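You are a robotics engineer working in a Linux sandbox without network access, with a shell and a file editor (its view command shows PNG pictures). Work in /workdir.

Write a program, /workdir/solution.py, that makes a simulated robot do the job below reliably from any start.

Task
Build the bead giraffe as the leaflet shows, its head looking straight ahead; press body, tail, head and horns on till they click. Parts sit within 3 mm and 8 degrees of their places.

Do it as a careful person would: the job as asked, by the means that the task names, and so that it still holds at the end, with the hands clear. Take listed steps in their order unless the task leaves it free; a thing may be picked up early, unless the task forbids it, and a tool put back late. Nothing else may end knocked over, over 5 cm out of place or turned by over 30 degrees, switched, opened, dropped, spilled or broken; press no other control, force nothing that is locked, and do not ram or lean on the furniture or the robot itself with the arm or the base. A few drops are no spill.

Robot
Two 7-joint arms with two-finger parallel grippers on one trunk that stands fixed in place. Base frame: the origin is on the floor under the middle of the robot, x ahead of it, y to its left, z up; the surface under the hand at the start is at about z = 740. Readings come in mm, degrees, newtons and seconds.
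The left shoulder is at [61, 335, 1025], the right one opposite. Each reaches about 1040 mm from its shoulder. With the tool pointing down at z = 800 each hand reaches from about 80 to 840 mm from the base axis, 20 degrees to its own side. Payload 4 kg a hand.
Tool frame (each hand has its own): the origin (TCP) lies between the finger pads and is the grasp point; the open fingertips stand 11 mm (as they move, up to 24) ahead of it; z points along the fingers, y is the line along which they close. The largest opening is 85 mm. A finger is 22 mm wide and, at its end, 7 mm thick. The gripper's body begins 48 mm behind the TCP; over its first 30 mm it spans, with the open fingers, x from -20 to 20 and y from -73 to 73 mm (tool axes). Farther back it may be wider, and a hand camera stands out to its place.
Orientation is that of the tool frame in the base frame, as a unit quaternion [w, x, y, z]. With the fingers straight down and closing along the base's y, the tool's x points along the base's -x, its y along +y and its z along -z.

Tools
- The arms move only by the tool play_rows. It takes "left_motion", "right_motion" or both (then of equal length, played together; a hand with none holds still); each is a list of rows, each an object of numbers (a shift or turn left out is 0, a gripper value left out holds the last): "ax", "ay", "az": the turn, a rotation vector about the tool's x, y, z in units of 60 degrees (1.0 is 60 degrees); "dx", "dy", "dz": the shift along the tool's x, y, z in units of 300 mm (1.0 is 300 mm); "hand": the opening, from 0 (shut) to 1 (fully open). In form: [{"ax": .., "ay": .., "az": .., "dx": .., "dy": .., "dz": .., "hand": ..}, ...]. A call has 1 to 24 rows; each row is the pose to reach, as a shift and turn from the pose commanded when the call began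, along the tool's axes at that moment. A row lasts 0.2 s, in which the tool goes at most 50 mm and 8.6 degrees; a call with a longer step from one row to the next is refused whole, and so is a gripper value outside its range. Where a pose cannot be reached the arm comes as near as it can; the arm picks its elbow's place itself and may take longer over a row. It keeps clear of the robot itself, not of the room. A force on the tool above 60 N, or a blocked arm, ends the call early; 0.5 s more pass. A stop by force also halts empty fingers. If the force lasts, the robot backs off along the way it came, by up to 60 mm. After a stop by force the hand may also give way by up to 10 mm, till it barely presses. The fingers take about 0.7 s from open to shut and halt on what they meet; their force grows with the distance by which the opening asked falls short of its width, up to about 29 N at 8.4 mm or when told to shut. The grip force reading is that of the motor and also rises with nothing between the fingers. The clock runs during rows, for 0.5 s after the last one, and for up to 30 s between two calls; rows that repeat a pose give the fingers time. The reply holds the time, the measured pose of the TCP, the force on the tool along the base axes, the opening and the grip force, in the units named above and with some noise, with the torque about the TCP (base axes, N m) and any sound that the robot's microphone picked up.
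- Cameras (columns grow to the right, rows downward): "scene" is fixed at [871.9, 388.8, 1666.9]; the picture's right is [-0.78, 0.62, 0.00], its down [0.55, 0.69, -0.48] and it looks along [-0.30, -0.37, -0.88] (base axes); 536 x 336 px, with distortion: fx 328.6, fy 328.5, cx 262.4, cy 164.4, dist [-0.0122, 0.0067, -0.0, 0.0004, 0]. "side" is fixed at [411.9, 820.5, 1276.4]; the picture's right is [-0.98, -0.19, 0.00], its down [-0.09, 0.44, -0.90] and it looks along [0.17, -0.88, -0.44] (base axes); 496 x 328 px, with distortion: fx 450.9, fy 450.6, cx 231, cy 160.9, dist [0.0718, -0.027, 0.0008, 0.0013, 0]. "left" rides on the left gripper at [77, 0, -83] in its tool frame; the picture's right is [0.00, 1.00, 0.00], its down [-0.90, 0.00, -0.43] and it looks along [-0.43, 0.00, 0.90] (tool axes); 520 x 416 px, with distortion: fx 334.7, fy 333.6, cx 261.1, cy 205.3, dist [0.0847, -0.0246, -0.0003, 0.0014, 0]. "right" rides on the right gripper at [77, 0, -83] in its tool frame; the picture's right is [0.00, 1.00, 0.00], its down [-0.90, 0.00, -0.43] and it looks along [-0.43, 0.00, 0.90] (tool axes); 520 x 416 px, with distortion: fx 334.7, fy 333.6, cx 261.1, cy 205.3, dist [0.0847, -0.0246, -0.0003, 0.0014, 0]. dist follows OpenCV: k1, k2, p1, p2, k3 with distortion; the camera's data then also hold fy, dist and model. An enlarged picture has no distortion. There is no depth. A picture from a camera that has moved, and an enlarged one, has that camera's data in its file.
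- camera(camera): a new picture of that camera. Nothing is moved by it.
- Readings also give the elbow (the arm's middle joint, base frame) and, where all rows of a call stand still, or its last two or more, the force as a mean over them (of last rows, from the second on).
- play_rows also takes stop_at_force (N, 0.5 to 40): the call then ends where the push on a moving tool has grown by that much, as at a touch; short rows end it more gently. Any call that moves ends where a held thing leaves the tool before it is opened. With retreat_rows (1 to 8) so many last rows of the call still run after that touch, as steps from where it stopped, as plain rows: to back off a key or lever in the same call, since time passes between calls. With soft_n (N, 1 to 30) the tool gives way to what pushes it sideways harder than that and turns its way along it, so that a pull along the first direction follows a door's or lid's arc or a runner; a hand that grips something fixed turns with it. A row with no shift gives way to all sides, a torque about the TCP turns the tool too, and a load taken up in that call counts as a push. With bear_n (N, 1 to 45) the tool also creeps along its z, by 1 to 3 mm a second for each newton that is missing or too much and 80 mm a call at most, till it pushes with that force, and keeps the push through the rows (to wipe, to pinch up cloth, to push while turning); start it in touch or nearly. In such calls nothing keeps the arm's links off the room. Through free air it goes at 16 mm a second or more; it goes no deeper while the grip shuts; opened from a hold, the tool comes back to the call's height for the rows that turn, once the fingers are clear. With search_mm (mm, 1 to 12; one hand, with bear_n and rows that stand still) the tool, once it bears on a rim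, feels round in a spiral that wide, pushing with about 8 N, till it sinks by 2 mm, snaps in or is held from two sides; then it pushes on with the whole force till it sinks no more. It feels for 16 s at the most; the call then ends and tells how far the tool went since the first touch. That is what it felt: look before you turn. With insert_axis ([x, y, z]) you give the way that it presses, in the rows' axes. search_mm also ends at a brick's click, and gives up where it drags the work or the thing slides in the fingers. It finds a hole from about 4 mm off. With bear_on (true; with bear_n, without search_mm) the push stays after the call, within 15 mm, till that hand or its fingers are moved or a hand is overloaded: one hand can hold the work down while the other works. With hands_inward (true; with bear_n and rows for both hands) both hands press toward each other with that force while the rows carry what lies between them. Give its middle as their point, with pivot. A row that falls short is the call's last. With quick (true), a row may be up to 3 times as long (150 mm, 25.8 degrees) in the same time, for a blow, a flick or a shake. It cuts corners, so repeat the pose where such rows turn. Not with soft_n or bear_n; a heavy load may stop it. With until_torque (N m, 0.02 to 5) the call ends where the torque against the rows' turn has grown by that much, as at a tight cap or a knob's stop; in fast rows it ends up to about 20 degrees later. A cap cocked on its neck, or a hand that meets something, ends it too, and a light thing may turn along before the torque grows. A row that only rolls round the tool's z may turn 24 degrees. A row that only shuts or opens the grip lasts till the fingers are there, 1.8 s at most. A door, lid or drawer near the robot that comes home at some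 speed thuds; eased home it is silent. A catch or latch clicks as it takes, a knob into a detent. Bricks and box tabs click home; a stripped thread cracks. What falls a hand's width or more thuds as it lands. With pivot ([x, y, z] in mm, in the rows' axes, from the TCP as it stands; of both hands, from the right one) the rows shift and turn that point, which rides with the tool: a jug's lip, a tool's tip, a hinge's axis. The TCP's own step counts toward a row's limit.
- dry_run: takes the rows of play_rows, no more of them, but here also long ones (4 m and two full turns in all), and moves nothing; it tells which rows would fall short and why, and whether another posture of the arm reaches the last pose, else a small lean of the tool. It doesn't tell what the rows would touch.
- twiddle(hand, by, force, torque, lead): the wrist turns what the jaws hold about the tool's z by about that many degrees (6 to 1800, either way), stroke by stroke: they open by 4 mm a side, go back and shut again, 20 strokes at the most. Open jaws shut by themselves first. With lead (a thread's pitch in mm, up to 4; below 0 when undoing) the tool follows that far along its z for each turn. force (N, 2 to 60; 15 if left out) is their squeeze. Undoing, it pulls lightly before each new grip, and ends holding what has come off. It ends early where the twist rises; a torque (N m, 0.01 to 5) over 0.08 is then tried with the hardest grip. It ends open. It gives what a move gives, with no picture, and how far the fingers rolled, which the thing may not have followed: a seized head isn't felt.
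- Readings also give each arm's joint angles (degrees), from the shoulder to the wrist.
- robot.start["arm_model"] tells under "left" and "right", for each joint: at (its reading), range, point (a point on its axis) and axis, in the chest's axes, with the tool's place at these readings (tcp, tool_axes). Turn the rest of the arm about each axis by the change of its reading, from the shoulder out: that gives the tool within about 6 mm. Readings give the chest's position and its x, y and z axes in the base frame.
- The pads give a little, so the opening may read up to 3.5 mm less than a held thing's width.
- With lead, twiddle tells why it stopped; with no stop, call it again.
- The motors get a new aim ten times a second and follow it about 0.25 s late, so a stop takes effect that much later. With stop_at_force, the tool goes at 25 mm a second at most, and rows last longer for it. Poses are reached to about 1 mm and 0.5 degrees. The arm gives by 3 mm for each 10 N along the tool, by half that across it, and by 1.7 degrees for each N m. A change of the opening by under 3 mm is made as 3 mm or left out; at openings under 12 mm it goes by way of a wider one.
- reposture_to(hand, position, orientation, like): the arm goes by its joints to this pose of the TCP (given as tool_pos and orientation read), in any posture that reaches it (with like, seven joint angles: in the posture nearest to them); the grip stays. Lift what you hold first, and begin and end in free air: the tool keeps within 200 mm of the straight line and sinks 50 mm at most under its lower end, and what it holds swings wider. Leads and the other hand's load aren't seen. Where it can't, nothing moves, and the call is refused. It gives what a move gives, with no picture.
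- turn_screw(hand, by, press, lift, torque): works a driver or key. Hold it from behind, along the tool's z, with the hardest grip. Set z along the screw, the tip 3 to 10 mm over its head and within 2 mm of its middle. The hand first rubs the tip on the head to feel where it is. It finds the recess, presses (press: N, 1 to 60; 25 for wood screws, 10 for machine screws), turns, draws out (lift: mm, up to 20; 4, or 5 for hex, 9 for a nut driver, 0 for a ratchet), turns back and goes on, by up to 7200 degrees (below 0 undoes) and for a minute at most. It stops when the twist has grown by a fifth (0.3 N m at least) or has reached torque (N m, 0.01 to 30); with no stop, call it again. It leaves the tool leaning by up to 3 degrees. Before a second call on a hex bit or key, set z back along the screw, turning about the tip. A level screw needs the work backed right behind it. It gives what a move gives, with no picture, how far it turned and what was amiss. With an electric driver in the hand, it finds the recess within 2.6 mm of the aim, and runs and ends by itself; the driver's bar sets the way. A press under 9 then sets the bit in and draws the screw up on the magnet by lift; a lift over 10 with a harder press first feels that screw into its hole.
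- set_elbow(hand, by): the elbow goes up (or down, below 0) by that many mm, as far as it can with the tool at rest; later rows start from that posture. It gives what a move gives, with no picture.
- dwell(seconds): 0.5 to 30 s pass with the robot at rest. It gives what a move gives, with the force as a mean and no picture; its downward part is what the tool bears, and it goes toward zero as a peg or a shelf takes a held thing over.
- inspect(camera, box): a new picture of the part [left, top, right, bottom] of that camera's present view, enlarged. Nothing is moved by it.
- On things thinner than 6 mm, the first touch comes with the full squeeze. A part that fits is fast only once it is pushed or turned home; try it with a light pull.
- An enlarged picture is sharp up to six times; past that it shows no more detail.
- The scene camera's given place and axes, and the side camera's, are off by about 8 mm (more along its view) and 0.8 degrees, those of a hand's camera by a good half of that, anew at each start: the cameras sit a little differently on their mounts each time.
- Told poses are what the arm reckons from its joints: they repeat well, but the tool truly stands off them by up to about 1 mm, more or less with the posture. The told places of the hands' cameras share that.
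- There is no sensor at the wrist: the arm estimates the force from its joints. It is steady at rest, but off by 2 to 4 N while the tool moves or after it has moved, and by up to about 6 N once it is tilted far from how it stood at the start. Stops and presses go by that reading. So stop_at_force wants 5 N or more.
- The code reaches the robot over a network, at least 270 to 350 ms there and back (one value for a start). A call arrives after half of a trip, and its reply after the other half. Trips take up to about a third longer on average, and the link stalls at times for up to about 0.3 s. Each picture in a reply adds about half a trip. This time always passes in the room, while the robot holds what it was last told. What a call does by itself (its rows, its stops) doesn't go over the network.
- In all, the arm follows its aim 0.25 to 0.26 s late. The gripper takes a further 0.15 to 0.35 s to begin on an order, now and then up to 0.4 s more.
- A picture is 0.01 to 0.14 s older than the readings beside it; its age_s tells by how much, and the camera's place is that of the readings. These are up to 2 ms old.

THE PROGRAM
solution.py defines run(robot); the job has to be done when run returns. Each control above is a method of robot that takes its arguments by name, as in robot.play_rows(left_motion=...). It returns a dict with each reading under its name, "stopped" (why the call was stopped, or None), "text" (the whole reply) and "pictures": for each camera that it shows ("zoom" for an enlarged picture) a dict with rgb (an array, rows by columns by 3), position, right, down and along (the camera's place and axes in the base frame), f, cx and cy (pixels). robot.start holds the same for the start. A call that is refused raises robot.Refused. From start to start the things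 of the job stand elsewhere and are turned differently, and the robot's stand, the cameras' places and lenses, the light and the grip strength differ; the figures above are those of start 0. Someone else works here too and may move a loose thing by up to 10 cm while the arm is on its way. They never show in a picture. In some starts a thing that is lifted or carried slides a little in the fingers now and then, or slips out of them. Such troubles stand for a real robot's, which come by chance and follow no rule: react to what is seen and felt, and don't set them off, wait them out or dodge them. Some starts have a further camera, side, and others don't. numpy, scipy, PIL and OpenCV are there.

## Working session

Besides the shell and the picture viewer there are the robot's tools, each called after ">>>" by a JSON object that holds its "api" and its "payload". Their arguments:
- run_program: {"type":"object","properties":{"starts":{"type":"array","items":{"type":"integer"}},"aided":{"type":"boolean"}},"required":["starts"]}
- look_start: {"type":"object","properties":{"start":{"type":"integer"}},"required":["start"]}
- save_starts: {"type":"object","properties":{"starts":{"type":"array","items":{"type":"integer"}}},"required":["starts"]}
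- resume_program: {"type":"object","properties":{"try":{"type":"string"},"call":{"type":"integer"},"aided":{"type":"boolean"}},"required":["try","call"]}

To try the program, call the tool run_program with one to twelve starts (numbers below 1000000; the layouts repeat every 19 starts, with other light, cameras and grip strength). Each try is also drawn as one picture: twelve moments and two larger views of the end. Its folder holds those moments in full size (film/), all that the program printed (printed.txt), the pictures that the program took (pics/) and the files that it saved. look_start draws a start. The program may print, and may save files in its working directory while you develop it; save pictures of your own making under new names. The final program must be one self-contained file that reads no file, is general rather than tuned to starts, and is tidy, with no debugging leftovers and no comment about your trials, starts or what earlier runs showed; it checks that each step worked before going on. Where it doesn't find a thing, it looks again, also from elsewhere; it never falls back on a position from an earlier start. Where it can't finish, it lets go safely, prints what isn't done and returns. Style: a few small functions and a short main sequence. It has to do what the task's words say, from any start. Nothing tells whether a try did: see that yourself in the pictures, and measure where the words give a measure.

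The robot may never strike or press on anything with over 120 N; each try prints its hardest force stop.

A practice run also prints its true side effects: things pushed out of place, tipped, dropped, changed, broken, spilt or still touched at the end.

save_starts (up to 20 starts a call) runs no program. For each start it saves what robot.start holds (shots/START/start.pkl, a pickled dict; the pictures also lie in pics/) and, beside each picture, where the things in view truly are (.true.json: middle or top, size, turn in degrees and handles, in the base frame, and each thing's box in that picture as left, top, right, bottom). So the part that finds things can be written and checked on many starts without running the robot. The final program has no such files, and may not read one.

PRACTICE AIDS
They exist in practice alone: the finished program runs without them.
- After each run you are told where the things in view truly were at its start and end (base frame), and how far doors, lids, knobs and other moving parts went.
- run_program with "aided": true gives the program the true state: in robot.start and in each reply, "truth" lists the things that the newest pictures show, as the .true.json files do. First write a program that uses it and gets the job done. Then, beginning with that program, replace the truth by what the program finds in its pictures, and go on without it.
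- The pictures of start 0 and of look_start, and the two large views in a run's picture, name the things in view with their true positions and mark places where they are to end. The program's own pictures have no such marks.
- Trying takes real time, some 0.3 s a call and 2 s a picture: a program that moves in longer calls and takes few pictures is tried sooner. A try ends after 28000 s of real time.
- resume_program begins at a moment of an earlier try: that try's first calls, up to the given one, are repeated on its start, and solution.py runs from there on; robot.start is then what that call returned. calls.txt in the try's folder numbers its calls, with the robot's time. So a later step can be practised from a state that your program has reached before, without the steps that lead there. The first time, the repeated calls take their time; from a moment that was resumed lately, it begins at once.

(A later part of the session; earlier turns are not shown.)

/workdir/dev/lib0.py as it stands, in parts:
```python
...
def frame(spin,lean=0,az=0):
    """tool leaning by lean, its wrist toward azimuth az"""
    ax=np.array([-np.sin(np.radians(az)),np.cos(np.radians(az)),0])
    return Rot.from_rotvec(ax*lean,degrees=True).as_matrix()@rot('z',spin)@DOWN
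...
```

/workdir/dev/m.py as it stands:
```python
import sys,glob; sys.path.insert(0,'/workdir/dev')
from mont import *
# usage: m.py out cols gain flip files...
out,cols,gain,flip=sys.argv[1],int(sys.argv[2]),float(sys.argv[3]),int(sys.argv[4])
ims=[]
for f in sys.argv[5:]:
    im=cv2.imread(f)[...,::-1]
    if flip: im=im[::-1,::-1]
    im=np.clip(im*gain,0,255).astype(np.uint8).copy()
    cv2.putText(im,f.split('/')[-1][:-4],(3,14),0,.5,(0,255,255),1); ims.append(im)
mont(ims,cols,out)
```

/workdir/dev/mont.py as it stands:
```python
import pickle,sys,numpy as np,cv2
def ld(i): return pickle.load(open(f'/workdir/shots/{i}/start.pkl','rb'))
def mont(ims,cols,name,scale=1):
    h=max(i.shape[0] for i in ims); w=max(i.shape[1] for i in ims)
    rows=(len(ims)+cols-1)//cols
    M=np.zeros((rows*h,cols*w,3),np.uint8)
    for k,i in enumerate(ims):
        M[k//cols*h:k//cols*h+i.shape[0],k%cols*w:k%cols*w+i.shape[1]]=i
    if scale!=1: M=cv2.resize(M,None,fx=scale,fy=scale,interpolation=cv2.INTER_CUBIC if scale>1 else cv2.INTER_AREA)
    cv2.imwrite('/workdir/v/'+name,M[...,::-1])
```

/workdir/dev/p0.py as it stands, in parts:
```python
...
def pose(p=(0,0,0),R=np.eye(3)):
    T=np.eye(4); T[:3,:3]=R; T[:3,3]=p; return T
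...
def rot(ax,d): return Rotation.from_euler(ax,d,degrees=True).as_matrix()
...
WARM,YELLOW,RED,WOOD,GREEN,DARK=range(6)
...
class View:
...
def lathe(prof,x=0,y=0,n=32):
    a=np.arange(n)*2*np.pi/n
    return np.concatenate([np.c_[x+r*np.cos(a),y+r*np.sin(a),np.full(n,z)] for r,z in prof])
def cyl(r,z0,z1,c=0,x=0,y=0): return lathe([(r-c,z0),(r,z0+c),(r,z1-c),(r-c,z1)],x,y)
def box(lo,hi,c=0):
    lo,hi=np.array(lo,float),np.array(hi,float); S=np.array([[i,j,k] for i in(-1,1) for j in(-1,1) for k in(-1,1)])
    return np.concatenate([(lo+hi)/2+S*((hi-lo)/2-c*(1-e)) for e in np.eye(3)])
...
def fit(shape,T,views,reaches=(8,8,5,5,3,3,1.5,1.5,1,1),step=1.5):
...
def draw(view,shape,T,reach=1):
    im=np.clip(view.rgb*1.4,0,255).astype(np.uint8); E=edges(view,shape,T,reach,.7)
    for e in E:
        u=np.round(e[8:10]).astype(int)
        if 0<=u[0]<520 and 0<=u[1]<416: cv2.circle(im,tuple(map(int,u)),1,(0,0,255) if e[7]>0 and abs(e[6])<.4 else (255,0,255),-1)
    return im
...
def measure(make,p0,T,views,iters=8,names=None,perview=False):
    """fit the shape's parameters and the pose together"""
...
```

```bash
cd /workdir; cat > dev/meas.py <<'E'
import sys,pickle; sys.path.insert(0,'/workdir/dev')
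from p0 import *; from mont import mont
np.set_printoptions(precision=2,suppress=True,linewidth=200)
o=pickle.load(open('/workdir/dev/views0.pkl','rb')); D=pickle.load(open('/workdir/dev/D0.pkl','rb'))
V={k:[View(c) for c in o[k]] for k in o}
for k in V:
    for v in V[k]: v.T=v.told@D
ims=[]
def go(k,make,p,Ts,show=(0,3),pre=lambda s:s):
    T=max((fit(pre(make(*p)),T,V[k],(12,12,12,8,8,5,5,3,3,2)) for T in Ts),key=lambda t:t[1])[0]
    p,T=measure(make,p,T,V[k],iters=10); print('   ',k,T[:3,3],T[:3,2],T[:3,0])
    for i in show: ims.append(draw(V[k][i],make(*p),T))
    return T
def bead(r,h,c,hr): return [(cyl(r,0,h,c),WARM),(lathe([(hr,h)]),DARK,1)]
go('neck',bead,[12,16,1,3.6],[pose([598,-168,746])],(2,))
go('hoof',bead,[10.5,16,1,3.6],[pose([495,-144,746])],(0,))
go('leg',bead,[9,45,1,3.6],[pose([627,2,746])],(2,))
go('tilted',bead,[12,16,1,3.6],[pose([450,21,743])],(0,))
def body(L,W,h,c,x,r,top): return [(box([-L,-W,0],[L,W,h],c),WARM),(lathe([(r,h),(r,top-1),(r-1,top)],x),WOOD)]
T=go('body',body,[51,27,34,3,33,3,145],[pose([726,-32,773],rot('z',-166)@rot('x',90))],(1,6))
def head(L,W,h,c,m,hx,hy,hr): return [(box([-L,-W,0],[L,W,h],c),WARM),(box([m,-W,0],[L,W,h],c),RED)]+[(lathe([(hr,h)],hx,s*hy),DARK,1) for s in(-1,1)]
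T=go('head',head,[27,18,30,3,9,-13,10,2.7],[pose([697,-148,746],rot('z',a)) for a in(50,70,90)],(0,1))
def horn(pr,pl,nr,nl,kr,k0,k1,top,tr): return [(lathe([(pr-.6,-pl),(pr,.6-pl),(pr,0)]),WOOD),(cyl(nr,0,nl),RED),(lathe([(nr+.5,nl),(kr,k0),(kr,k1),(tr,top-1.2),(.5,top)]),RED)]
go('horn',horn,[2.5,10,4.5,10,7,12,20,26,4],[pose([x,-422,745],rot('z',a)@rot('y',80)) for a in(0,20,40) for x in(560,570)],(0,3))
def tail(pr,pl,nr,nl,R,z): return [(lathe([(pr-.6,-pl),(pr,.6-pl),(pr,0)]),WOOD),(cyl(nr,0,nl),YELLOW),(lathe([(R*np.cos(a),z+R*np.sin(a)) for a in np.linspace(-1.5,1.5,13)]),RED)]
go('tail',tail,[2.5,10,5,12,11.5,22],[pose([x,-378,746],rot('z',a)@rot('y',75)) for a in(-20,0,20) for x in(655,665)],(1,3))
def block(L,W,h): return [(box([-L,-W,0],[L,W,h],1),WARM)]
go('block',block,[65,20,16],[pose([565,-305,746],rot('z',0))],(2,))
mont(ims,4,'a.png',.85)
E
python3 dev/meas.py
```

```text
{'r': 11.79, 'h': 14.3, 'c': 0.67, 'hr': 3.33} mad 0.145
    neck [ 598.25 -168.66  747.93] [-0.02 -0.03  1.  ] [ 1.   -0.09  0.02]
{'r': 10.05, 'h': 13.58, 'c': 0.23, 'hr': 3.33} mad 0.151
    hoof [ 495.48 -144.98  748.27] [-0.01 -0.01  1.  ] [0.98 0.17 0.01]
{'r': 8.86, 'h': 42.31, 'c': 0.48, 'hr': 3.34} mad 0.161
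    leg [627.02   1.21 748.38] [ 0. -0.  1.] [ 0.99  0.12 -0.  ]
{'r': 11.87, 'h': 11.61, 'c': -0.03, 'hr': 3.25} mad 0.144
    tilted [452.74  18.91 747.13] [-0.39  0.08  0.92] [0.92 0.13 0.37]
{'L': 50.82, 'W': 26.98, 'h': 35.77, 'c': 2.7, 'x': 32.93, 'r': 3.01, 'top': 144.9} mad 0.142
    body [731.01 -49.88 773.63] [-0.25  0.97  0.  ] [-0.97 -0.25 -0.  ]
{'L': 28.75, 'W': 17.61, 'h': 26.06, 'c': 2.37, 'm': 11.69, 'hx': -12.81, 'hy': 9.92, 'hr': 2.68} mad 0.196
    head [ 694.23 -149.9   748.17] [-0.03  0.01  1.  ] [ 0.35  0.94 -0.  ]
{'pr': 2.45, 'pl': 9.35, 'nr': 4.02, 'nl': 9.52, 'kr': 6.12, 'k0': 12.46, 'k1': 19.01, 'top': 22.78, 'tr': 4.18} mad 0.194
    horn [ 558.24 -412.67  747.67] [0.95 0.33 0.03] [-0.04  0.2  -0.98]
{'pr': 2.41, 'pl': 8.65, 'nr': 4.5, 'nl': 10.26, 'R': 11.34, 'z': 19.69} mad 0.227
    tail [ 660.36 -371.65  747.23] [ 0.98 -0.03  0.18] [ 0.18  0.11 -0.98]
{'L': 64.9, 'W': 19.94, 'h': 16.44} mad 0.114
    block [ 570.06 -300.93  746.91] [-0. -0.  1.] [ 1. -0.  0.]
```

View /workdir/v/a.png

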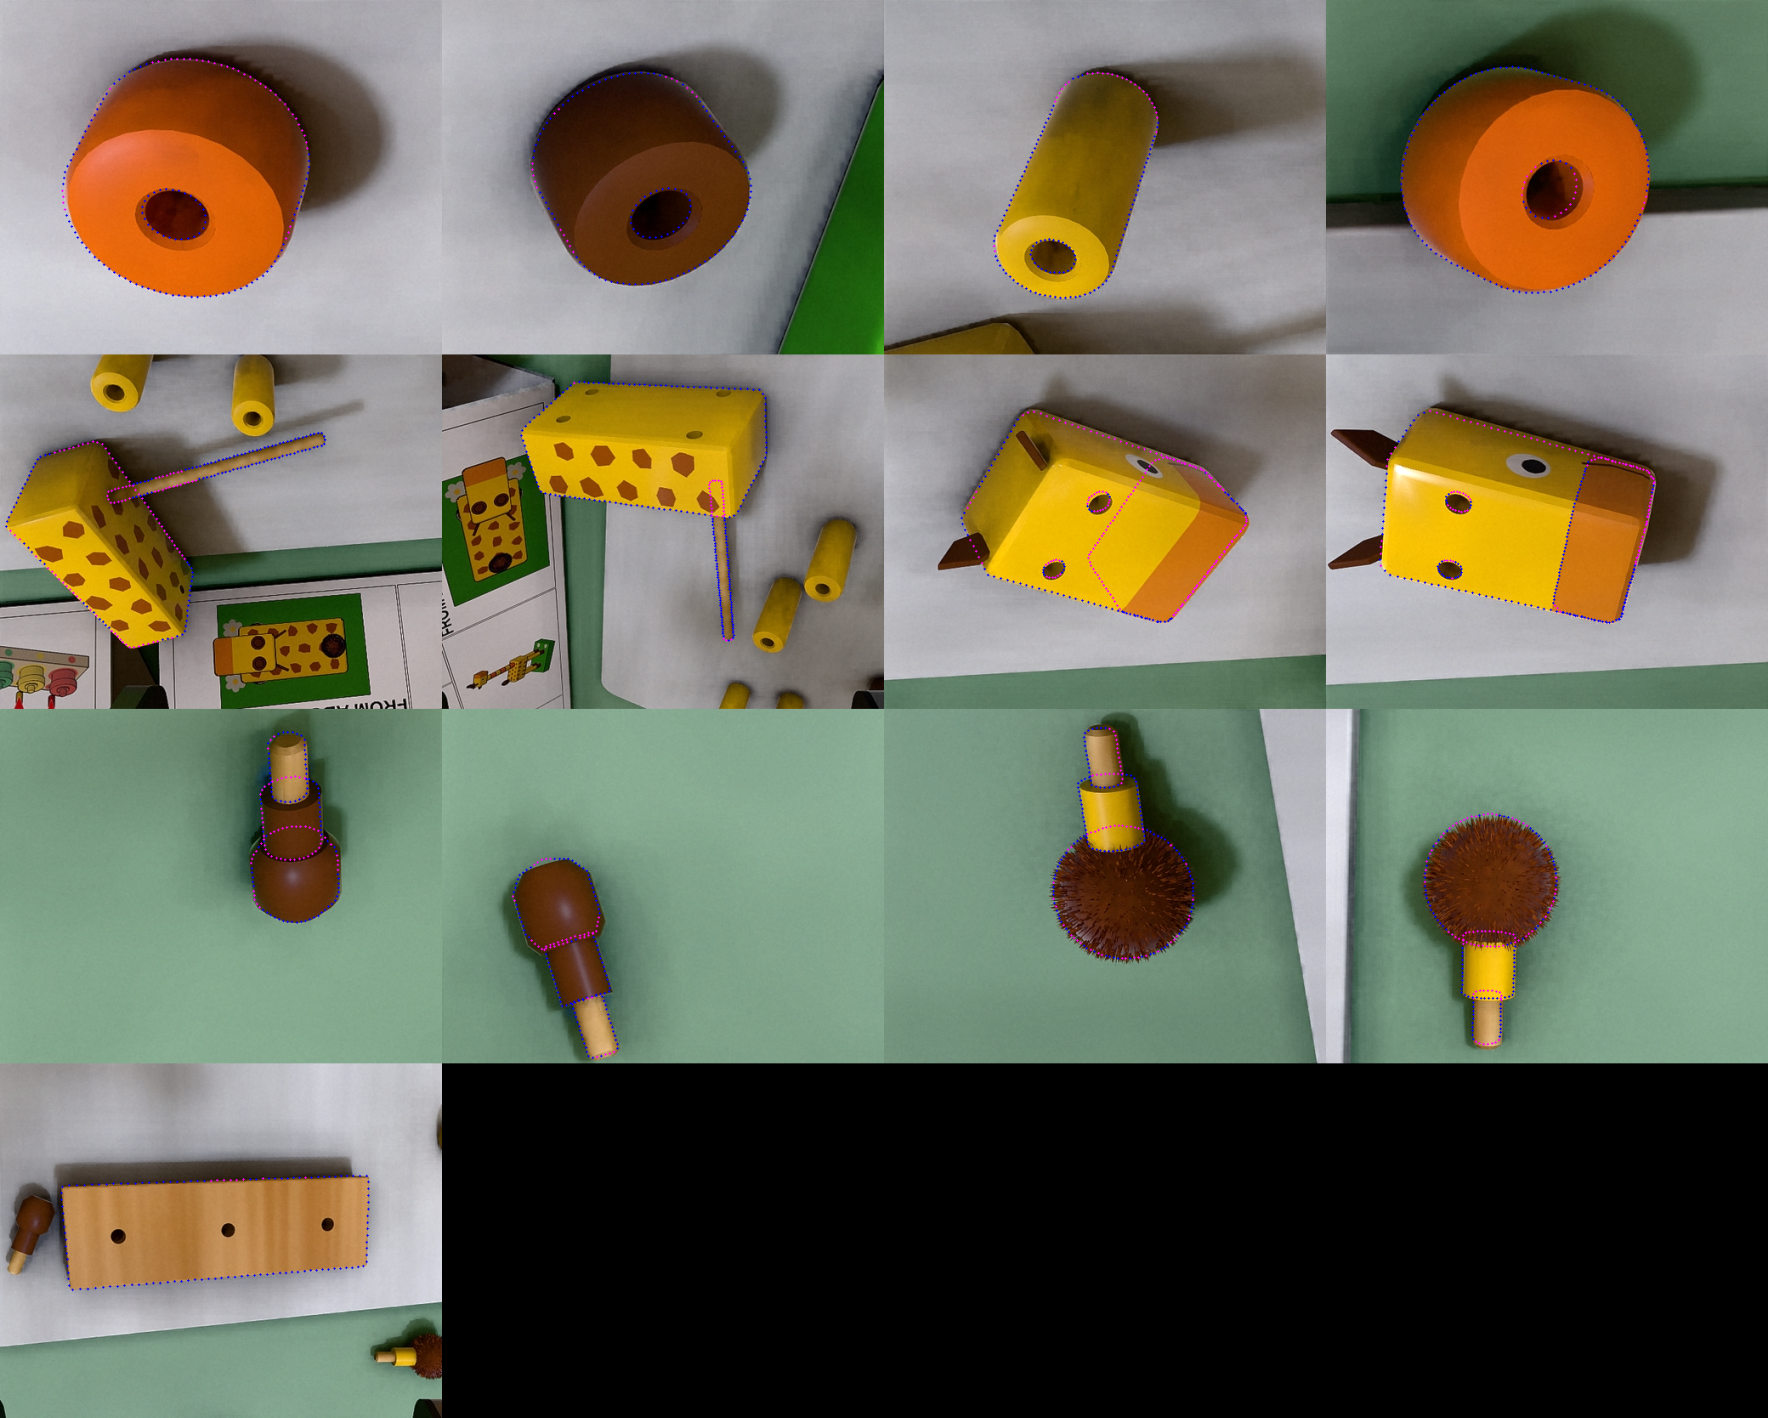

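```bash
cd /workdir
cat > src/10_geometry.py <<'E'
"""Builds the bead giraffe.

Every part is a few convex solids. The hand cameras are calibrated on the giraffe's base, the
parts are found by fitting their outlines to pictures from several sides, and grasps, regrasps
and routes are picked by checking a model of the hand against these solids. Units are mm and
degrees; a pose is a 4 x 4 matrix in the base frame.
"""
import itertools
from collections import namedtuple

import cv2
import numpy as np
from scipy import ndimage
from scipy.optimize import least_squares
from scipy.spatial.transform import Rotation

X, Y, Z = np.eye(3)
DOWN = np.diag([-1.0, 1.0, -1.0])


class Trouble(Exception):
    """A step did not work out; the table has to be looked at again."""


# ---------------------------------------------------------------- poses

def turn(vector):
    return cv2.Rodrigues(np.radians(np.asarray(vector, float)))[0]


def turn_of(R):
    return Rotation.from_matrix(R).as_rotvec(degrees=True)


def pose(p=(0, 0, 0), R=np.eye(3)):
    T = np.eye(4)
    T[:3, :3], T[:3, 3] = R, p
    return T


def inverse(T):
    return pose(-T[:3, :3].T @ T[:3, 3], T[:3, :3].T)


def apply(T, points):
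    return np.asarray(points) @ np.swapaxes(T[..., :3, :3], -1, -2) + T[..., None, :3, 3]


def point(T, p):
    return T[:3, :3] @ p + T[:3, 3]


def shifted(T, offset):
    return pose(T[:3, 3] + offset, T[:3, :3])


def unit(v):
    return v / (np.linalg.norm(v, axis=-1, keepdims=True) + 1e-12)


def angle(a, b):
    return np.degrees(np.arccos(np.clip((unit(a) * unit(b)).sum(-1), -1, 1)))


def swing(a, b):
    """The rotation vector that takes direction a to direction b the shortest way."""
    return unit(np.cross(a, b) + 1e-9 * np.cross(a, [0.3, 0.9, 0.1])) * angle(a, b)


def hand_frame(spin, lean=(0, 0, 0)):
    return turn(lean) @ turn(spin * Z) @ DOWN


def lean_and_spin(R):
    lean = swing(-Z, R[:, 2])
    x = turn(-lean) @ R[:, 0]
    return lean, np.degrees(np.arctan2(-x[1], -x[0]))


E
cat > src/20_shapes.py <<'E'
# ---------------------------------------------------------------- shapes

WARM, YELLOW, RED, WOOD, GREEN, DARK = range(6)

# A convex solid, or with a normal a flat mark on a face; colour names the channel that shows it.
Solid = namedtuple('Solid', 'points colour round normal weight', defaults=(False, None, 1.0))


def lathe(profile, colour, x=0, y=0, **more):
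    a = np.radians(np.arange(0, 360, 12))
    rings = [np.c_[x + r * np.cos(a), y + r * np.sin(a), np.full(len(a), z)] for r, z in profile]
    return Solid(np.concatenate(rings), colour, True, **more)


def box(low, high, colour=WARM, chamfer=0, **more):
    low, high = np.array(low, float), np.array(high, float)
    signs = np.array(list(itertools.product((-1, 1), repeat=3)))
    corners = [(low + high) / 2 + signs * ((high - low) / 2 - chamfer * (1 - e)) for e in np.eye(3)]
    return Solid(np.concatenate(corners), colour, **more)


def hole(r, x, y, z, facing=1):
    return lathe([(r, z)], DARK, x, y, normal=facing * Z)


def rod(x, y, foot, top):
    return lathe([(3, foot), (3, top - 1), (2, top)], WOOD, x, y)


def pin():
    return lathe([(1.9, -PIN), (2.5, 0.6 - PIN), (2.5, 0)], WOOD)


def bead(r, height, colour):
    barrel = [(r - 0.9, 0), (r - 0.15, 3), (r - 0.15, height - 3), (r - 0.9, height)]
    return [lathe(barrel, colour), hole(3.35, 0, 0, height - 0.8), hole(3.35, 0, 0, 0.8, -1)]


def ear(side):
    outline = [(-28, 10, 18), (-28, 10, 24), (-34, 13.5, 16), (-34, 13.5, 26), (-44, 19, 22)]
    return Solid(np.array([(x, side * (y + t), z) for x, y, z in outline for t in (-1, 1)], float), RED, weight=0.0)


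PIN = 9.3
LEG_RODS = [(33, 19), (33, -19), (-33, 14), (-33, -14)]
NECK_ROD, TAIL_HOLE, HORN_HOLES, NECK_SOCKET = (33, 0), (-41, 0), [(-13, 10), (-13, -10)], (-10, 0)
BALL = [(11.3 * np.cos(a), 19.7 + 11.3 * np.sin(a)) for a in np.linspace(-1.2, 1.5, 11)]
SHAPES = {
    'base': [box((-69.7, -49.6, 0), (69.7, 49.6, 20), GREEN, 2, weight=0.3)]
            + [rod(x, y, 20, 94) for x, y in LEG_RODS]
            + [lathe([(2.4, 20)], YELLOW, 56.1, y, normal=Z) for y in (-25, 25)],
    'hoof': bead(10.5, 16, RED),
    'leg': bead(9, 45, YELLOW),
    'orange': bead(12, 16, RED),
    'yellow': bead(12, 16, YELLOW),
    'body': [box((-50.9, -27, 0), (50.9, 27, 36), WARM, 2.7), rod(*NECK_ROD, 36, 145), hole(2.7, *TAIL_HOLE, 36)],
    'head': [box((-28.8, -17.7, 0), (28.8, 17.7, 28), WARM, 2.4), box((11.7, -17.7, 0), (28.8, 17.7, 28), RED, 2.4),
             ear(1), ear(-1)] + [hole(2.7, x, y, 28) for x, y in HORN_HOLES],
    'horn': [lathe([(4.5, 9.5), (6.1, 12.4), (6.1, 19), (4.2, 21.6), (0.5, 22.8)], RED),
             lathe([(4, 0), (4, 9.5)], RED), pin()],
    'tail': [lathe(BALL, RED, weight=0.5), lathe([(4.5, 0), (4.5, 10)], YELLOW), pin()],
    'block': [box((-65, -20, 0), (65, 20, 16), WARM, 1)],
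}
BEADS, PEGS = ('hoof', 'leg', 'orange', 'yellow'), ('horn', 'tail')


def bounds(solid):
    low, high = solid.points.min(0), solid.points.max(0)
    return (low + high) / 2, (high - low) / 2


def distance(solid, points):
    """Signed distance of points to the box or cylinder around a solid."""
    middle, half = bounds(solid)
    q = np.abs(points - middle)
    if solid.round:
        q = np.stack([np.hypot(q[..., 0], q[..., 1]) - half[0], q[..., 2] - half[2]], -1)
    else:
        q = q - half
    return np.linalg.norm(np.maximum(q, 0), axis=-1) + np.minimum(q.max(-1), 0)


def skin(solid, spacing, pad=0.0):
    """Points on the surface of a solid, as rows of x, y, z and a safety pad."""
    middle, half = bounds(solid)
    axes = [np.linspace(-1, 1, int(2 * h / spacing) + 2) for h in half]
    grid = np.stack(np.meshgrid(*axes), -1).reshape(-1, 3)
    grid = grid[np.abs(grid).max(1) > 0.999]
    if solid.round:
        grid[:, :2] = unit(grid[:, :2]) * np.abs(grid[:, :2]).max(1, keepdims=True)
    return np.c_[middle + grid * half, np.full(len(grid), pad)]


class Thing:
    def __init__(self, kind, T, shape=None):
        self.kind, self.pose, self.shape = kind, T, shape or SHAPES[kind]
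        self.solids = [s for s in self.shape if s.normal is None]
        self.middle = bounds(self.solids[0])[0]

    @property
    def centre(self):
        return point(self.pose, self.middle)

    def at(self, T):
        return Thing(self.kind, T, self.shape)

    def corners(self):
        return apply(self.pose, np.concatenate([s.points for s in self.solids]))

    def skin(self, spacing=7):
        points = np.concatenate([skin(s, spacing) for s in self.solids])
        return np.c_[apply(self.pose, points[:, :3]), points[:, 3]]

    def distance(self, points):
        local = apply(inverse(self.pose), points)
        return np.min([distance(s, local) for s in self.solids], axis=0)


def fingertip(opening):
    """How far the fingertips stand ahead of the TCP."""
    return np.sqrt(57.15 ** 2 - (opening / 2 - 5.7) ** 2) - 33.0


def hand_skin(opening, pads=True, cache={}):
    """Points on the hand and wrist in the tool frame."""
    key = round(opening), pads
    if key not in cache:
        y, tip = key[0] / 2, fingertip(key[0])
        finger = [skin(box((-7, y + 7, tip - 42), (7, y + 13, tip - 6)), 7, 1),
                  skin(box((-14, y + 3, tip - 58), (14, y + 31, tip - 40)), 10, 2),
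                  skin(box((-19, y * 0.6 + 4, -98), (19, 64 + y / 5, tip - 58)), 16, 4)]
        if pads:
            finger.append(skin(box((-11, y, tip - 37.5), (11, y + 7.5, tip)), 5))
        finger = np.concatenate(finger)
        body = [skin(box((-15, -25, -98), (15, 25, -48)), 10, 2),
                skin(lathe([(39, -145), (39, -96)], WARM), 18, 6),
                skin(box((-58, -20, -120), (-36, 20, -78)), 16, 6),
                skin(box((36, -15, -122), (102, 15, -74)), 16, 8),
                skin(box((40, -48, -178), (92, 48, -148)), 24, 12),
                skin(lathe([(48, -355), (48, -145)], WARM), 32, 18)]
        cache[key] = np.concatenate([finger, finger * [1, -1, 1, 1]] + body)
    return cache[key]


def clearance(poses, points, things, most=30.0):
    """For each pose, the least gap between the padded points and the things."""
    where = apply(np.reshape(poses, (-1, 4, 4)), points[:, :3])
    flat, pads = where.reshape(-1, 3), np.tile(points[:, 3], len(where))
    gaps = np.full(len(flat), most)
    for thing in things:
        corners = thing.corners()
        low, high = corners.min(0) - most, corners.max(0) + most
        near = np.flatnonzero(flat[:, 2] < high[2])
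        near = near[((flat[near] > low) & (flat[near] < high)).all(1)]
        if len(near):
            gaps[near] = np.minimum(gaps[near], thing.distance(flat[near]) - pads[near])
    return gaps.reshape(len(where), -1).min(1)


E
cat > src/30_arm.py <<'E'
# ---------------------------------------------------------------- arms

UPPER_ARM, FOREARM, WRIST = 421.0, 314.5, 309.5
CAMERA_FACING = 25.6  # the hand camera is tilted by this toward the fingers


def rows_from(start, poses, opening=None):
    rows = []
    for T in poses:
        step = inverse(start) @ T
        values = [*(step[:3, 3] / 300), *(turn_of(step[:3, :3]) / 60)]
        rows.append(dict(zip(('dx', 'dy', 'dz', 'ax', 'ay', 'az'), map(float, values))))
        if opening is not None:
            rows[-1]['hand'] = float(np.clip(opening / 85, 0, 1))
    return rows


def between(a, b, millimetres, degrees, ease=False):
    """Poses from a to b, which are given as position, lean and spin."""
    span = b - a
    n = max(np.linalg.norm(span[:3]) / millimetres, (np.linalg.norm(span[3:6]) + abs(span[6])) / degrees)
    steps = np.ones(int(n) + 1)
    if ease and n > 1:
        steps = np.r_[0.35, 0.7, steps[1:], 0.7, 0.35]
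    states = a + np.outer(np.cumsum(steps) / steps.sum(), span)
    return [pose(s[:3], hand_frame(s[6], s[3:6])) for s in states]


class Arm:
    def __init__(self, robot, world, side):
        self.robot, self.world, self.side = robot, world, side
        self.outward = Y if side == 'left' else -Y
        self.reading = robot.start
        self.shoulder = np.add(robot.start['chest position'], robot.start['arm_model'][side]['point'][1])
        self.aim = self.pose
        picture = robot.start['pictures'][side]
        self.mount = inverse(self.pose) @ camera_pose(picture)
        self.lens = picture['f'], np.array([picture['cx'], picture['cy']]), np.array(picture['rgb'].shape[1::-1])
        self.correction = np.eye(4)
        self.white = np.ones(3)
        self.load = None  # the held thing, posed in the tool frame

    def read(self, name):
        return np.array(self.reading[f'{self.side}_{name}'], float)

    @property
    def pose(self):
        return pose(self.read('tool_pos'), Rotation.from_quat(np.roll(self.read('orientation'), -1)).as_matrix())

    @property
    def opening(self):
        return float(self.read('opening'))

    # -- reach

    def elbow(self, T):
        """Where the elbow will be about, and the distance from shoulder to wrist."""
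        line = T[..., :3, 3] - WRIST * T[..., :3, 2] - self.shoulder
        span = np.linalg.norm(line, axis=-1, keepdims=True)
        along = (UPPER_ARM ** 2 - FOREARM ** 2 + span ** 2) / (2 * span)
        across = unit(np.cross(Z, line)) * self.outward[1]
        up = unit(Z - unit(line) * unit(line)[..., 2:])
        height = np.sqrt(np.maximum(UPPER_ARM ** 2 - along ** 2, 0))
        return self.shoulder + unit(line) * along + height * (0.9 * up + 0.436 * across), span[..., 0]

    def strain(self, T):
        """0 where the arm is at ease, rising toward its limits, and infinite beyond them."""
        elbow, span = self.elbow(T)
        forearm = T[..., :3, 3] - WRIST * T[..., :3, 2] - elbow
        bend = angle(forearm, T[..., :3, 2])
        local = np.einsum('...i,...ij->...j', forearm, T[..., :3, :3])
        roll = np.abs(np.degrees(np.arctan2(local[..., 1], local[..., 0])))
        slack = np.stack([(726 - span) / 35, (span - 290) / 60, (114 - bend) / 12, (bend - 12) / 20, (172 - roll) / 20])
        return np.where(slack.min(0) > 0, (np.maximum(1 - slack, 0) ** 2).sum(0), np.inf)

    def state(self, T, elbow=None):
        """Position, lean and spin of a pose, the spin counted the way the last joint allows."""
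        lean, spin = lean_and_spin(T[:3, :3])
        elbow = self.elbow(T)[0] if elbow is None else elbow
        forearm = turn(-lean) @ (T[:3, 3] - WRIST * T[:3, 2] - elbow)
        stop = np.degrees(np.arctan2(forearm[1], forearm[0]))
        return np.r_[T[:3, 3], lean, stop + (spin - stop) % 360]

    def leaning(self, spin, lean, place):
        """The hand's frame with its wrist leaning toward the shoulder, as seen from a place."""
        return hand_frame(spin, unit(np.cross(Z, self.shoulder - place)) * lean)

    # -- moving

    def call(self, poses, opening=None, **options):
        """Plays poses as rows and keeps track of the commanded pose."""
        rows = rows_from(self.aim, poses, opening)
        self.reading = self.robot.play_rows(**{self.side + '_motion': rows}, **options)
        miss = inverse(poses[-1]) @ self.pose
        if options or self.reading['stopped'] or np.linalg.norm(miss[:3, 3]) > 2.5:
            self.aim = self.pose
        else:
            self.aim = poses[-1] @ pose(0.3 * miss[:3, 3], turn(0.3 * turn_of(miss[:3, :3])))
        return self.reading

    def follow(self, poses, opening=None):
        poses = poses + poses[-1:]
        for i in range(0, len(poses), 20):
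            reply = self.call(poses[i:i + 20], opening)
            if reply['stopped']:
                raise Trouble(f"the {self.side} arm was stopped: {reply['stopped']}")
        if np.linalg.norm(self.pose[:3, 3] - poses[-1][:3, 3]) > 20:
            raise Trouble(f'the {self.side} arm fell short')

    def line(self, goal, millimetres=30, degrees=6, start=None):
        """Poses on the short straight way to a goal."""
        a, b = self.state(self.aim if start is None else start), self.state(goal)
        b[6] = a[6] + (b[6] - a[6] + 180) % 360 - 180
        return between(a, b, millimetres, degrees, ease=True)

    def glide(self, goal, millimetres=30):
        self.follow(self.line(goal, millimetres))

    def grip(self, opening):
        self.call([self.aim] * 2, opening)

    def in_reach(self, poses):
        if len(poses) > 24:
            poses = [poses[i] for i in np.linspace(0, len(poses) - 1, 24).round().astype(int)]
        try:
            reply = self.robot.dry_run(**{self.side + '_motion': rows_from(self.aim, poses)})
        except self.robot.Refused:
            return False
        return 'fall short' not in reply['text']

    def skin(self, opening=None):
        hand = hand_skin(self.opening if opening is None else opening)
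        return hand if self.load is None else np.concatenate([hand, self.load.skin()])

    def routes(self, goal):
        """Ways to a goal that keep clear of everything, the lowest first."""
        a, b = self.state(self.aim, self.read('elbow')), self.state(goal)
        points, things = self.skin(), self.world.obstacles()
        margin = min(12, clearance([self.aim, goal], points, things).min() - 1)
        low = max(a[2], b[2])
        for extra, height in itertools.product((0, 360, -360), (None, *np.arange(low, 1200, 40))):
            end = b + np.eye(7)[6] * extra
            if abs(end[6] - a[6]) > 350:
                continue
            stops = [a, end]
            if height is not None:
                stops[1:1] = [self.drawn_in(np.r_[s[:2], height, s[3:]]) for s in stops]
            legs = [(p, q) for p, q in zip(stops, stops[1:]) if np.abs(p - q).max() > 0.01] or [(a, end)]
            if all(clearance(between(p, q, 15, 8), points, things, 15).min() >= margin for p, q in legs):
                yield legs

    def drawn_in(self, state):
        """The state, moved toward the shoulder if it lies beyond the arm's length."""
        while self.elbow(pose(state[:3], hand_frame(state[6], state[3:6])))[1] > 726 and state[0] > 300:
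            state[:2] += 8 * unit(self.shoulder - state[:3])[:2]
        return state

    def travel(self, goal, beyond=()):
        """Goes to a goal if there is a way, and the poses beyond it can be reached from there."""
        for legs in itertools.islice(self.routes(goal), 0, 12, 2):
            if self.in_reach([T for p, q in legs for T in between(p, q, 150, 40)] + list(beyond)):
                speed = (47, 8) if self.load is None else (36, 7)
                path = []
                for p, q in legs:
                    path += path[-1:] + between(p, q, *speed, ease=True)
                self.follow(path)
                return True
        return False

    def park(self):
        goal = pose(self.outward * 470 + (330, 0, 1060), hand_frame(self.outward[1] * 80))
        if np.linalg.norm(self.pose[:3, 3] - goal[:3, 3]) > 10 and not self.travel(goal):
            raise Trouble(f'the {self.side} arm found no way back')

    # -- looking

    def picture(self, box):
        reply = self.robot.inspect(camera=self.side, box=[float(b) for b in box])
        return View(reply['pictures']['zoom'], self)

    def zoom(self, target, size):
        """An enlarged picture that takes in a ball of the given size about a place."""
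        f, centre, extent = self.lens
        q = point(inverse(self.pose @ self.mount @ self.correction), target)
        middle = centre + f * q[:2] / q[2]
        half = np.minimum(f * size / 2 * np.linalg.norm(q) / q[2] ** 2 * np.array([1.25, 1]), extent / 2)
        middle = np.clip(middle, half, extent - half)
        return self.picture([*(middle - half), *(middle + half)])

    def viewpoint(self, R, target, reach, ahead=18, aside=0):
        """The pose that shows a place at these angles from the fingers' direction."""
        ray = unit(np.array([-np.tan(np.radians(ahead)), np.tan(np.radians(aside)), 1]))
        return pose(target - R @ (self.mount[:3, 3] + reach * ray), R)

    def visit(self, goals):
        """Goes to the first of the goals that is free and can be reached."""
        for goal in goals:
            free = np.isfinite(self.strain(goal)) and clearance(goal, self.skin(), self.world.obstacles())[0] > 12
            if free and self.travel(goal):
                return True
        return False


E
cat > src/40_vision.py <<'E'
# ---------------------------------------------------------------- pictures and fitting

def camera_pose(picture):
    axes = np.stack([picture['right'], picture['down'], picture['along']], 1)
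    return pose(picture['position'], Rotation.from_matrix(axes).as_matrix())


def ramp(x, zero, one):
    return np.clip((x - zero) / (one - zero), 0, 1)


def colour_channels(image):
    """How well each pixel fits each of the colours."""
    hue, sat, value = cv2.split(cv2.cvtColor(image + 2, cv2.COLOR_RGB2HSV))
    hue = (hue + 60) % 360 - 60
    warm = ramp(sat, 0.22, 0.5) * ramp(hue, -15, -5) * ramp(hue, 75, 58)
    channels = [warm,
                warm * ramp(hue, 34, 42) * ramp(sat, 0.4, 0.7),
                warm * ramp(hue, 39, 32) * ramp(sat, 0.3, 0.55),
                ramp(sat, 0.18, 0.4) * ramp(hue, 22, 28) * ramp(hue, 62, 44) * ramp(sat, 0.9, 0.74),
                ramp(sat, 0.3, 0.6) * ramp(hue, 62, 80) * ramp(hue, 140, 125),
                np.log(260 / value) / 5]
    return [(255 * np.clip(c, 0, 1)).astype(np.uint8) for c in channels]


class View:
    def __init__(self, picture, arm):
        self.arm, self.rgb, self.told = arm, picture['rgb'], camera_pose(picture)
        self.f, self.centre = picture['f'], np.array([picture['cx'], picture['cy']])
        self.size = np.array(self.rgb.shape[1::-1])
        self.develop()

    def develop(self):
        """Applies what is known by now of the camera's mount and colour cast."""
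        self.pose = self.told @ self.arm.correction
        image = cv2.GaussianBlur(self.rgb * np.float32(1 / self.arm.white), (0, 0), 0.7)
        self.channels = colour_channels(image)

    def project(self, points):
        q = (points - self.pose[:3, 3]) @ self.pose[:3, :3]
        return q[..., :2] / q[..., 2:] * self.f + self.centre, q

    def sees(self, pixels, border=3):
        return ((pixels > border) & (pixels < self.size - 1 - border)).all(-1)


E
cat > dev/build.py <<'E'
import sys,glob
files=sorted(glob.glob('/workdir/src/*.py'))
s=''.join(open(f).read() for f in files)
open('/workdir/dev/sol.py','w').write(s)
for a in sys.argv[1:]: s+='\n\n'+open('/workdir/dev/'+a).read()
open('/workdir/solution.py','w').write(s)
compile(s,'solution.py','exec'); print(s.count('\n'),'lines')
E
cat > dev/t_survey.py <<'E'
import pickle,time
class W0:
    def obstacles(self): return [Thing('table',pose(),[box((150,-700,600),(1200,700,890))]),Thing('leaflet',pose((800,0,740),turn(-55*Y)),[box((0,-700,-300),(450,700,0))])]
def run(robot):
    w=W0(); arms=[Arm(robot,w,s) for s in('left','right')]
    raw={}; insp=robot.inspect
    T=[t for t in robot.start['truth'] if 'base' in t['name']][0]; P=np.array(T['centre'])
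    log=[]
    def picture(self,box):
        c=robot.inspect(camera=self.side,box=[float(b) for b in box])['pictures']['zoom']; log.append((tag,self.side,c))
    Arm.picture=picture
    t=time.time()
    arms[1].park()
    for arm in arms:
        s=arm.outward[1]; tag='survey'
        for x,y,spin in [(330,400,0),(520,400,0),(680,400,0),(660,120,0),(520,120,0),(330,120,0),(420,200,180),(570,200,180),(720,200,180)]:
            p=np.array([x,y*s,1000.])
            if arm.visit(pose(p,arm.leaning(s*(spin+10),l+(18 if x>700 else 0),p)) for l in range(0,40,6)):
                for b in([0,0,325,260],[195,0,520,260]): arm.picture(b)
            else: print('no view',arm.side,x,y,spin)
        tag='cal'
        for spin,lean,aside in [(200,28,0),(290,0,0),(200,0,0),(110,0,0),(110,28,0),(20,0,15),(20,28,-10)]:
            if arm.visit(arm.viewpoint(arm.leaning(s*spin,l,P),P,270,12,aside) for l in range(lean,50,6)): arm.zoom(P,150)
            else: print('no cal',arm.side,spin,lean)
        arm.park()
    print(time.time()-t)
    pickle.dump(dict(log=log,start=robot.start),open('survey.pkl','wb'))
E
python3 dev/build.py t_survey.py
```

```text
516 lines
```

>>> {"api": "run_program", "payload": {"starts": [6], "aided": true}}

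```text
start 6: the program ran to its end; ended at 212 s after 288 calls; force stops 0; side effects: none; picture: runs/009_start6/film.png
truly, at the start (base frame, mm): giraffe base middle [635.0, -45.0, 793.0], turned -90.0 degrees; hoof bead middle [534.0, -144.0, 748.0], turned 114.0 degrees; leg bead middle [795.0, -137.0, 768.0], turned -69.0 degrees; hoof bead middle [497.0, -29.0, 748.0], turned 108.0 degrees; leg bead middle [739.0, 94.0, 768.0], turned 121.0 degrees; hoof bead middle [672.0, -178.0, 754.0], turned 85.0 degrees; leg bead middle [859.0, 126.0, 768.0], turned -164.0 degrees; hoof bead middle [545.0, 27.0, 750.0], turned 100.0 degrees; leg bead middle [716.0, 52.0, 768.0], turned -122.0 degrees; neck bead middle [640.0, 53.0, 754.0], turned -84.0 degrees; neck bead middle [427.0, -157.0, 748.0], turned 138.0 degrees; neck bead middle [591.0, -154.0, 754.0], turned 31.0 degrees; neck bead middle [612.0, -229.0, 754.0], turned 113.0 degrees; neck bead middle [753.0, -144.0, 754.0], turned -106.0 degrees; neck bead middle [767.0, -237.0, 754.0], turned 35.0 degrees; giraffe body middle [807.0, -37.0, 773.0], turned 138.0 degrees
truly, at the end (base frame, mm): giraffe base middle [635.0, -45.0, 793.0], turned -90.0 degrees; hoof bead middle [534.0, -144.0, 748.0], turned 114.0 degrees; leg bead middle [795.0, -137.0, 768.0], turned -69.0 degrees; hoof bead middle [497.0, -29.0, 748.0], turned 108.0 degrees; leg bead middle [739.0, 94.0, 768.0], turned 121.0 degrees; hoof bead middle [672.0, -178.0, 754.0], turned 85.0 degrees; leg bead middle [859.0, 126.0, 768.0], turned -164.0 degrees; hoof bead middle [545.0, 27.0, 750.0], turned 100.0 degrees; leg bead middle [716.0, 52.0, 768.0], turned -122.0 degrees; neck bead middle [640.0, 53.0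, 754.0], turned -84.0 degrees; neck bead middle [427.0, -157.0, 748.0], turned 138.0 degrees; neck bead middle [591.0, -154.0, 754.0], turned 31.0 degrees; neck bead middle [612.0, -229.0, 754.0], turned 113.0 degrees; neck bead middle [753.0, -144.0, 754.0], turned -106.0 degrees; neck bead middle [767.0, -237.0, 754.0], turned 35.0 degrees; giraffe body middle [807.0, -37.0, 773.0], turned 138.0 degrees
no view left 420 200 180
no view left 570 200 180
no view left 720 200 180
no cal left 200 28
no cal left 200 0
221.56094694137573
```

```bash
cd /workdir && ls && ls src dev runs
```

```text
dev
pics
runs
shots
solution.py
src
start0
v
dev:
D0.pkl
__pycache__
build.py
cal0.py
hand_view.py
lib0.py
m.py
meas.py
mont.py
p0.py
sol.py
t_survey.py
views0.pkl

runs:
002_start0
003_start0
004_start14
004_start15
004_start2
004_start3
005_start0
006_start0
007_start0
008_start0
009_start6

src:
10_geometry.py
20_shapes.py
30_arm.py
40_vision.py
```

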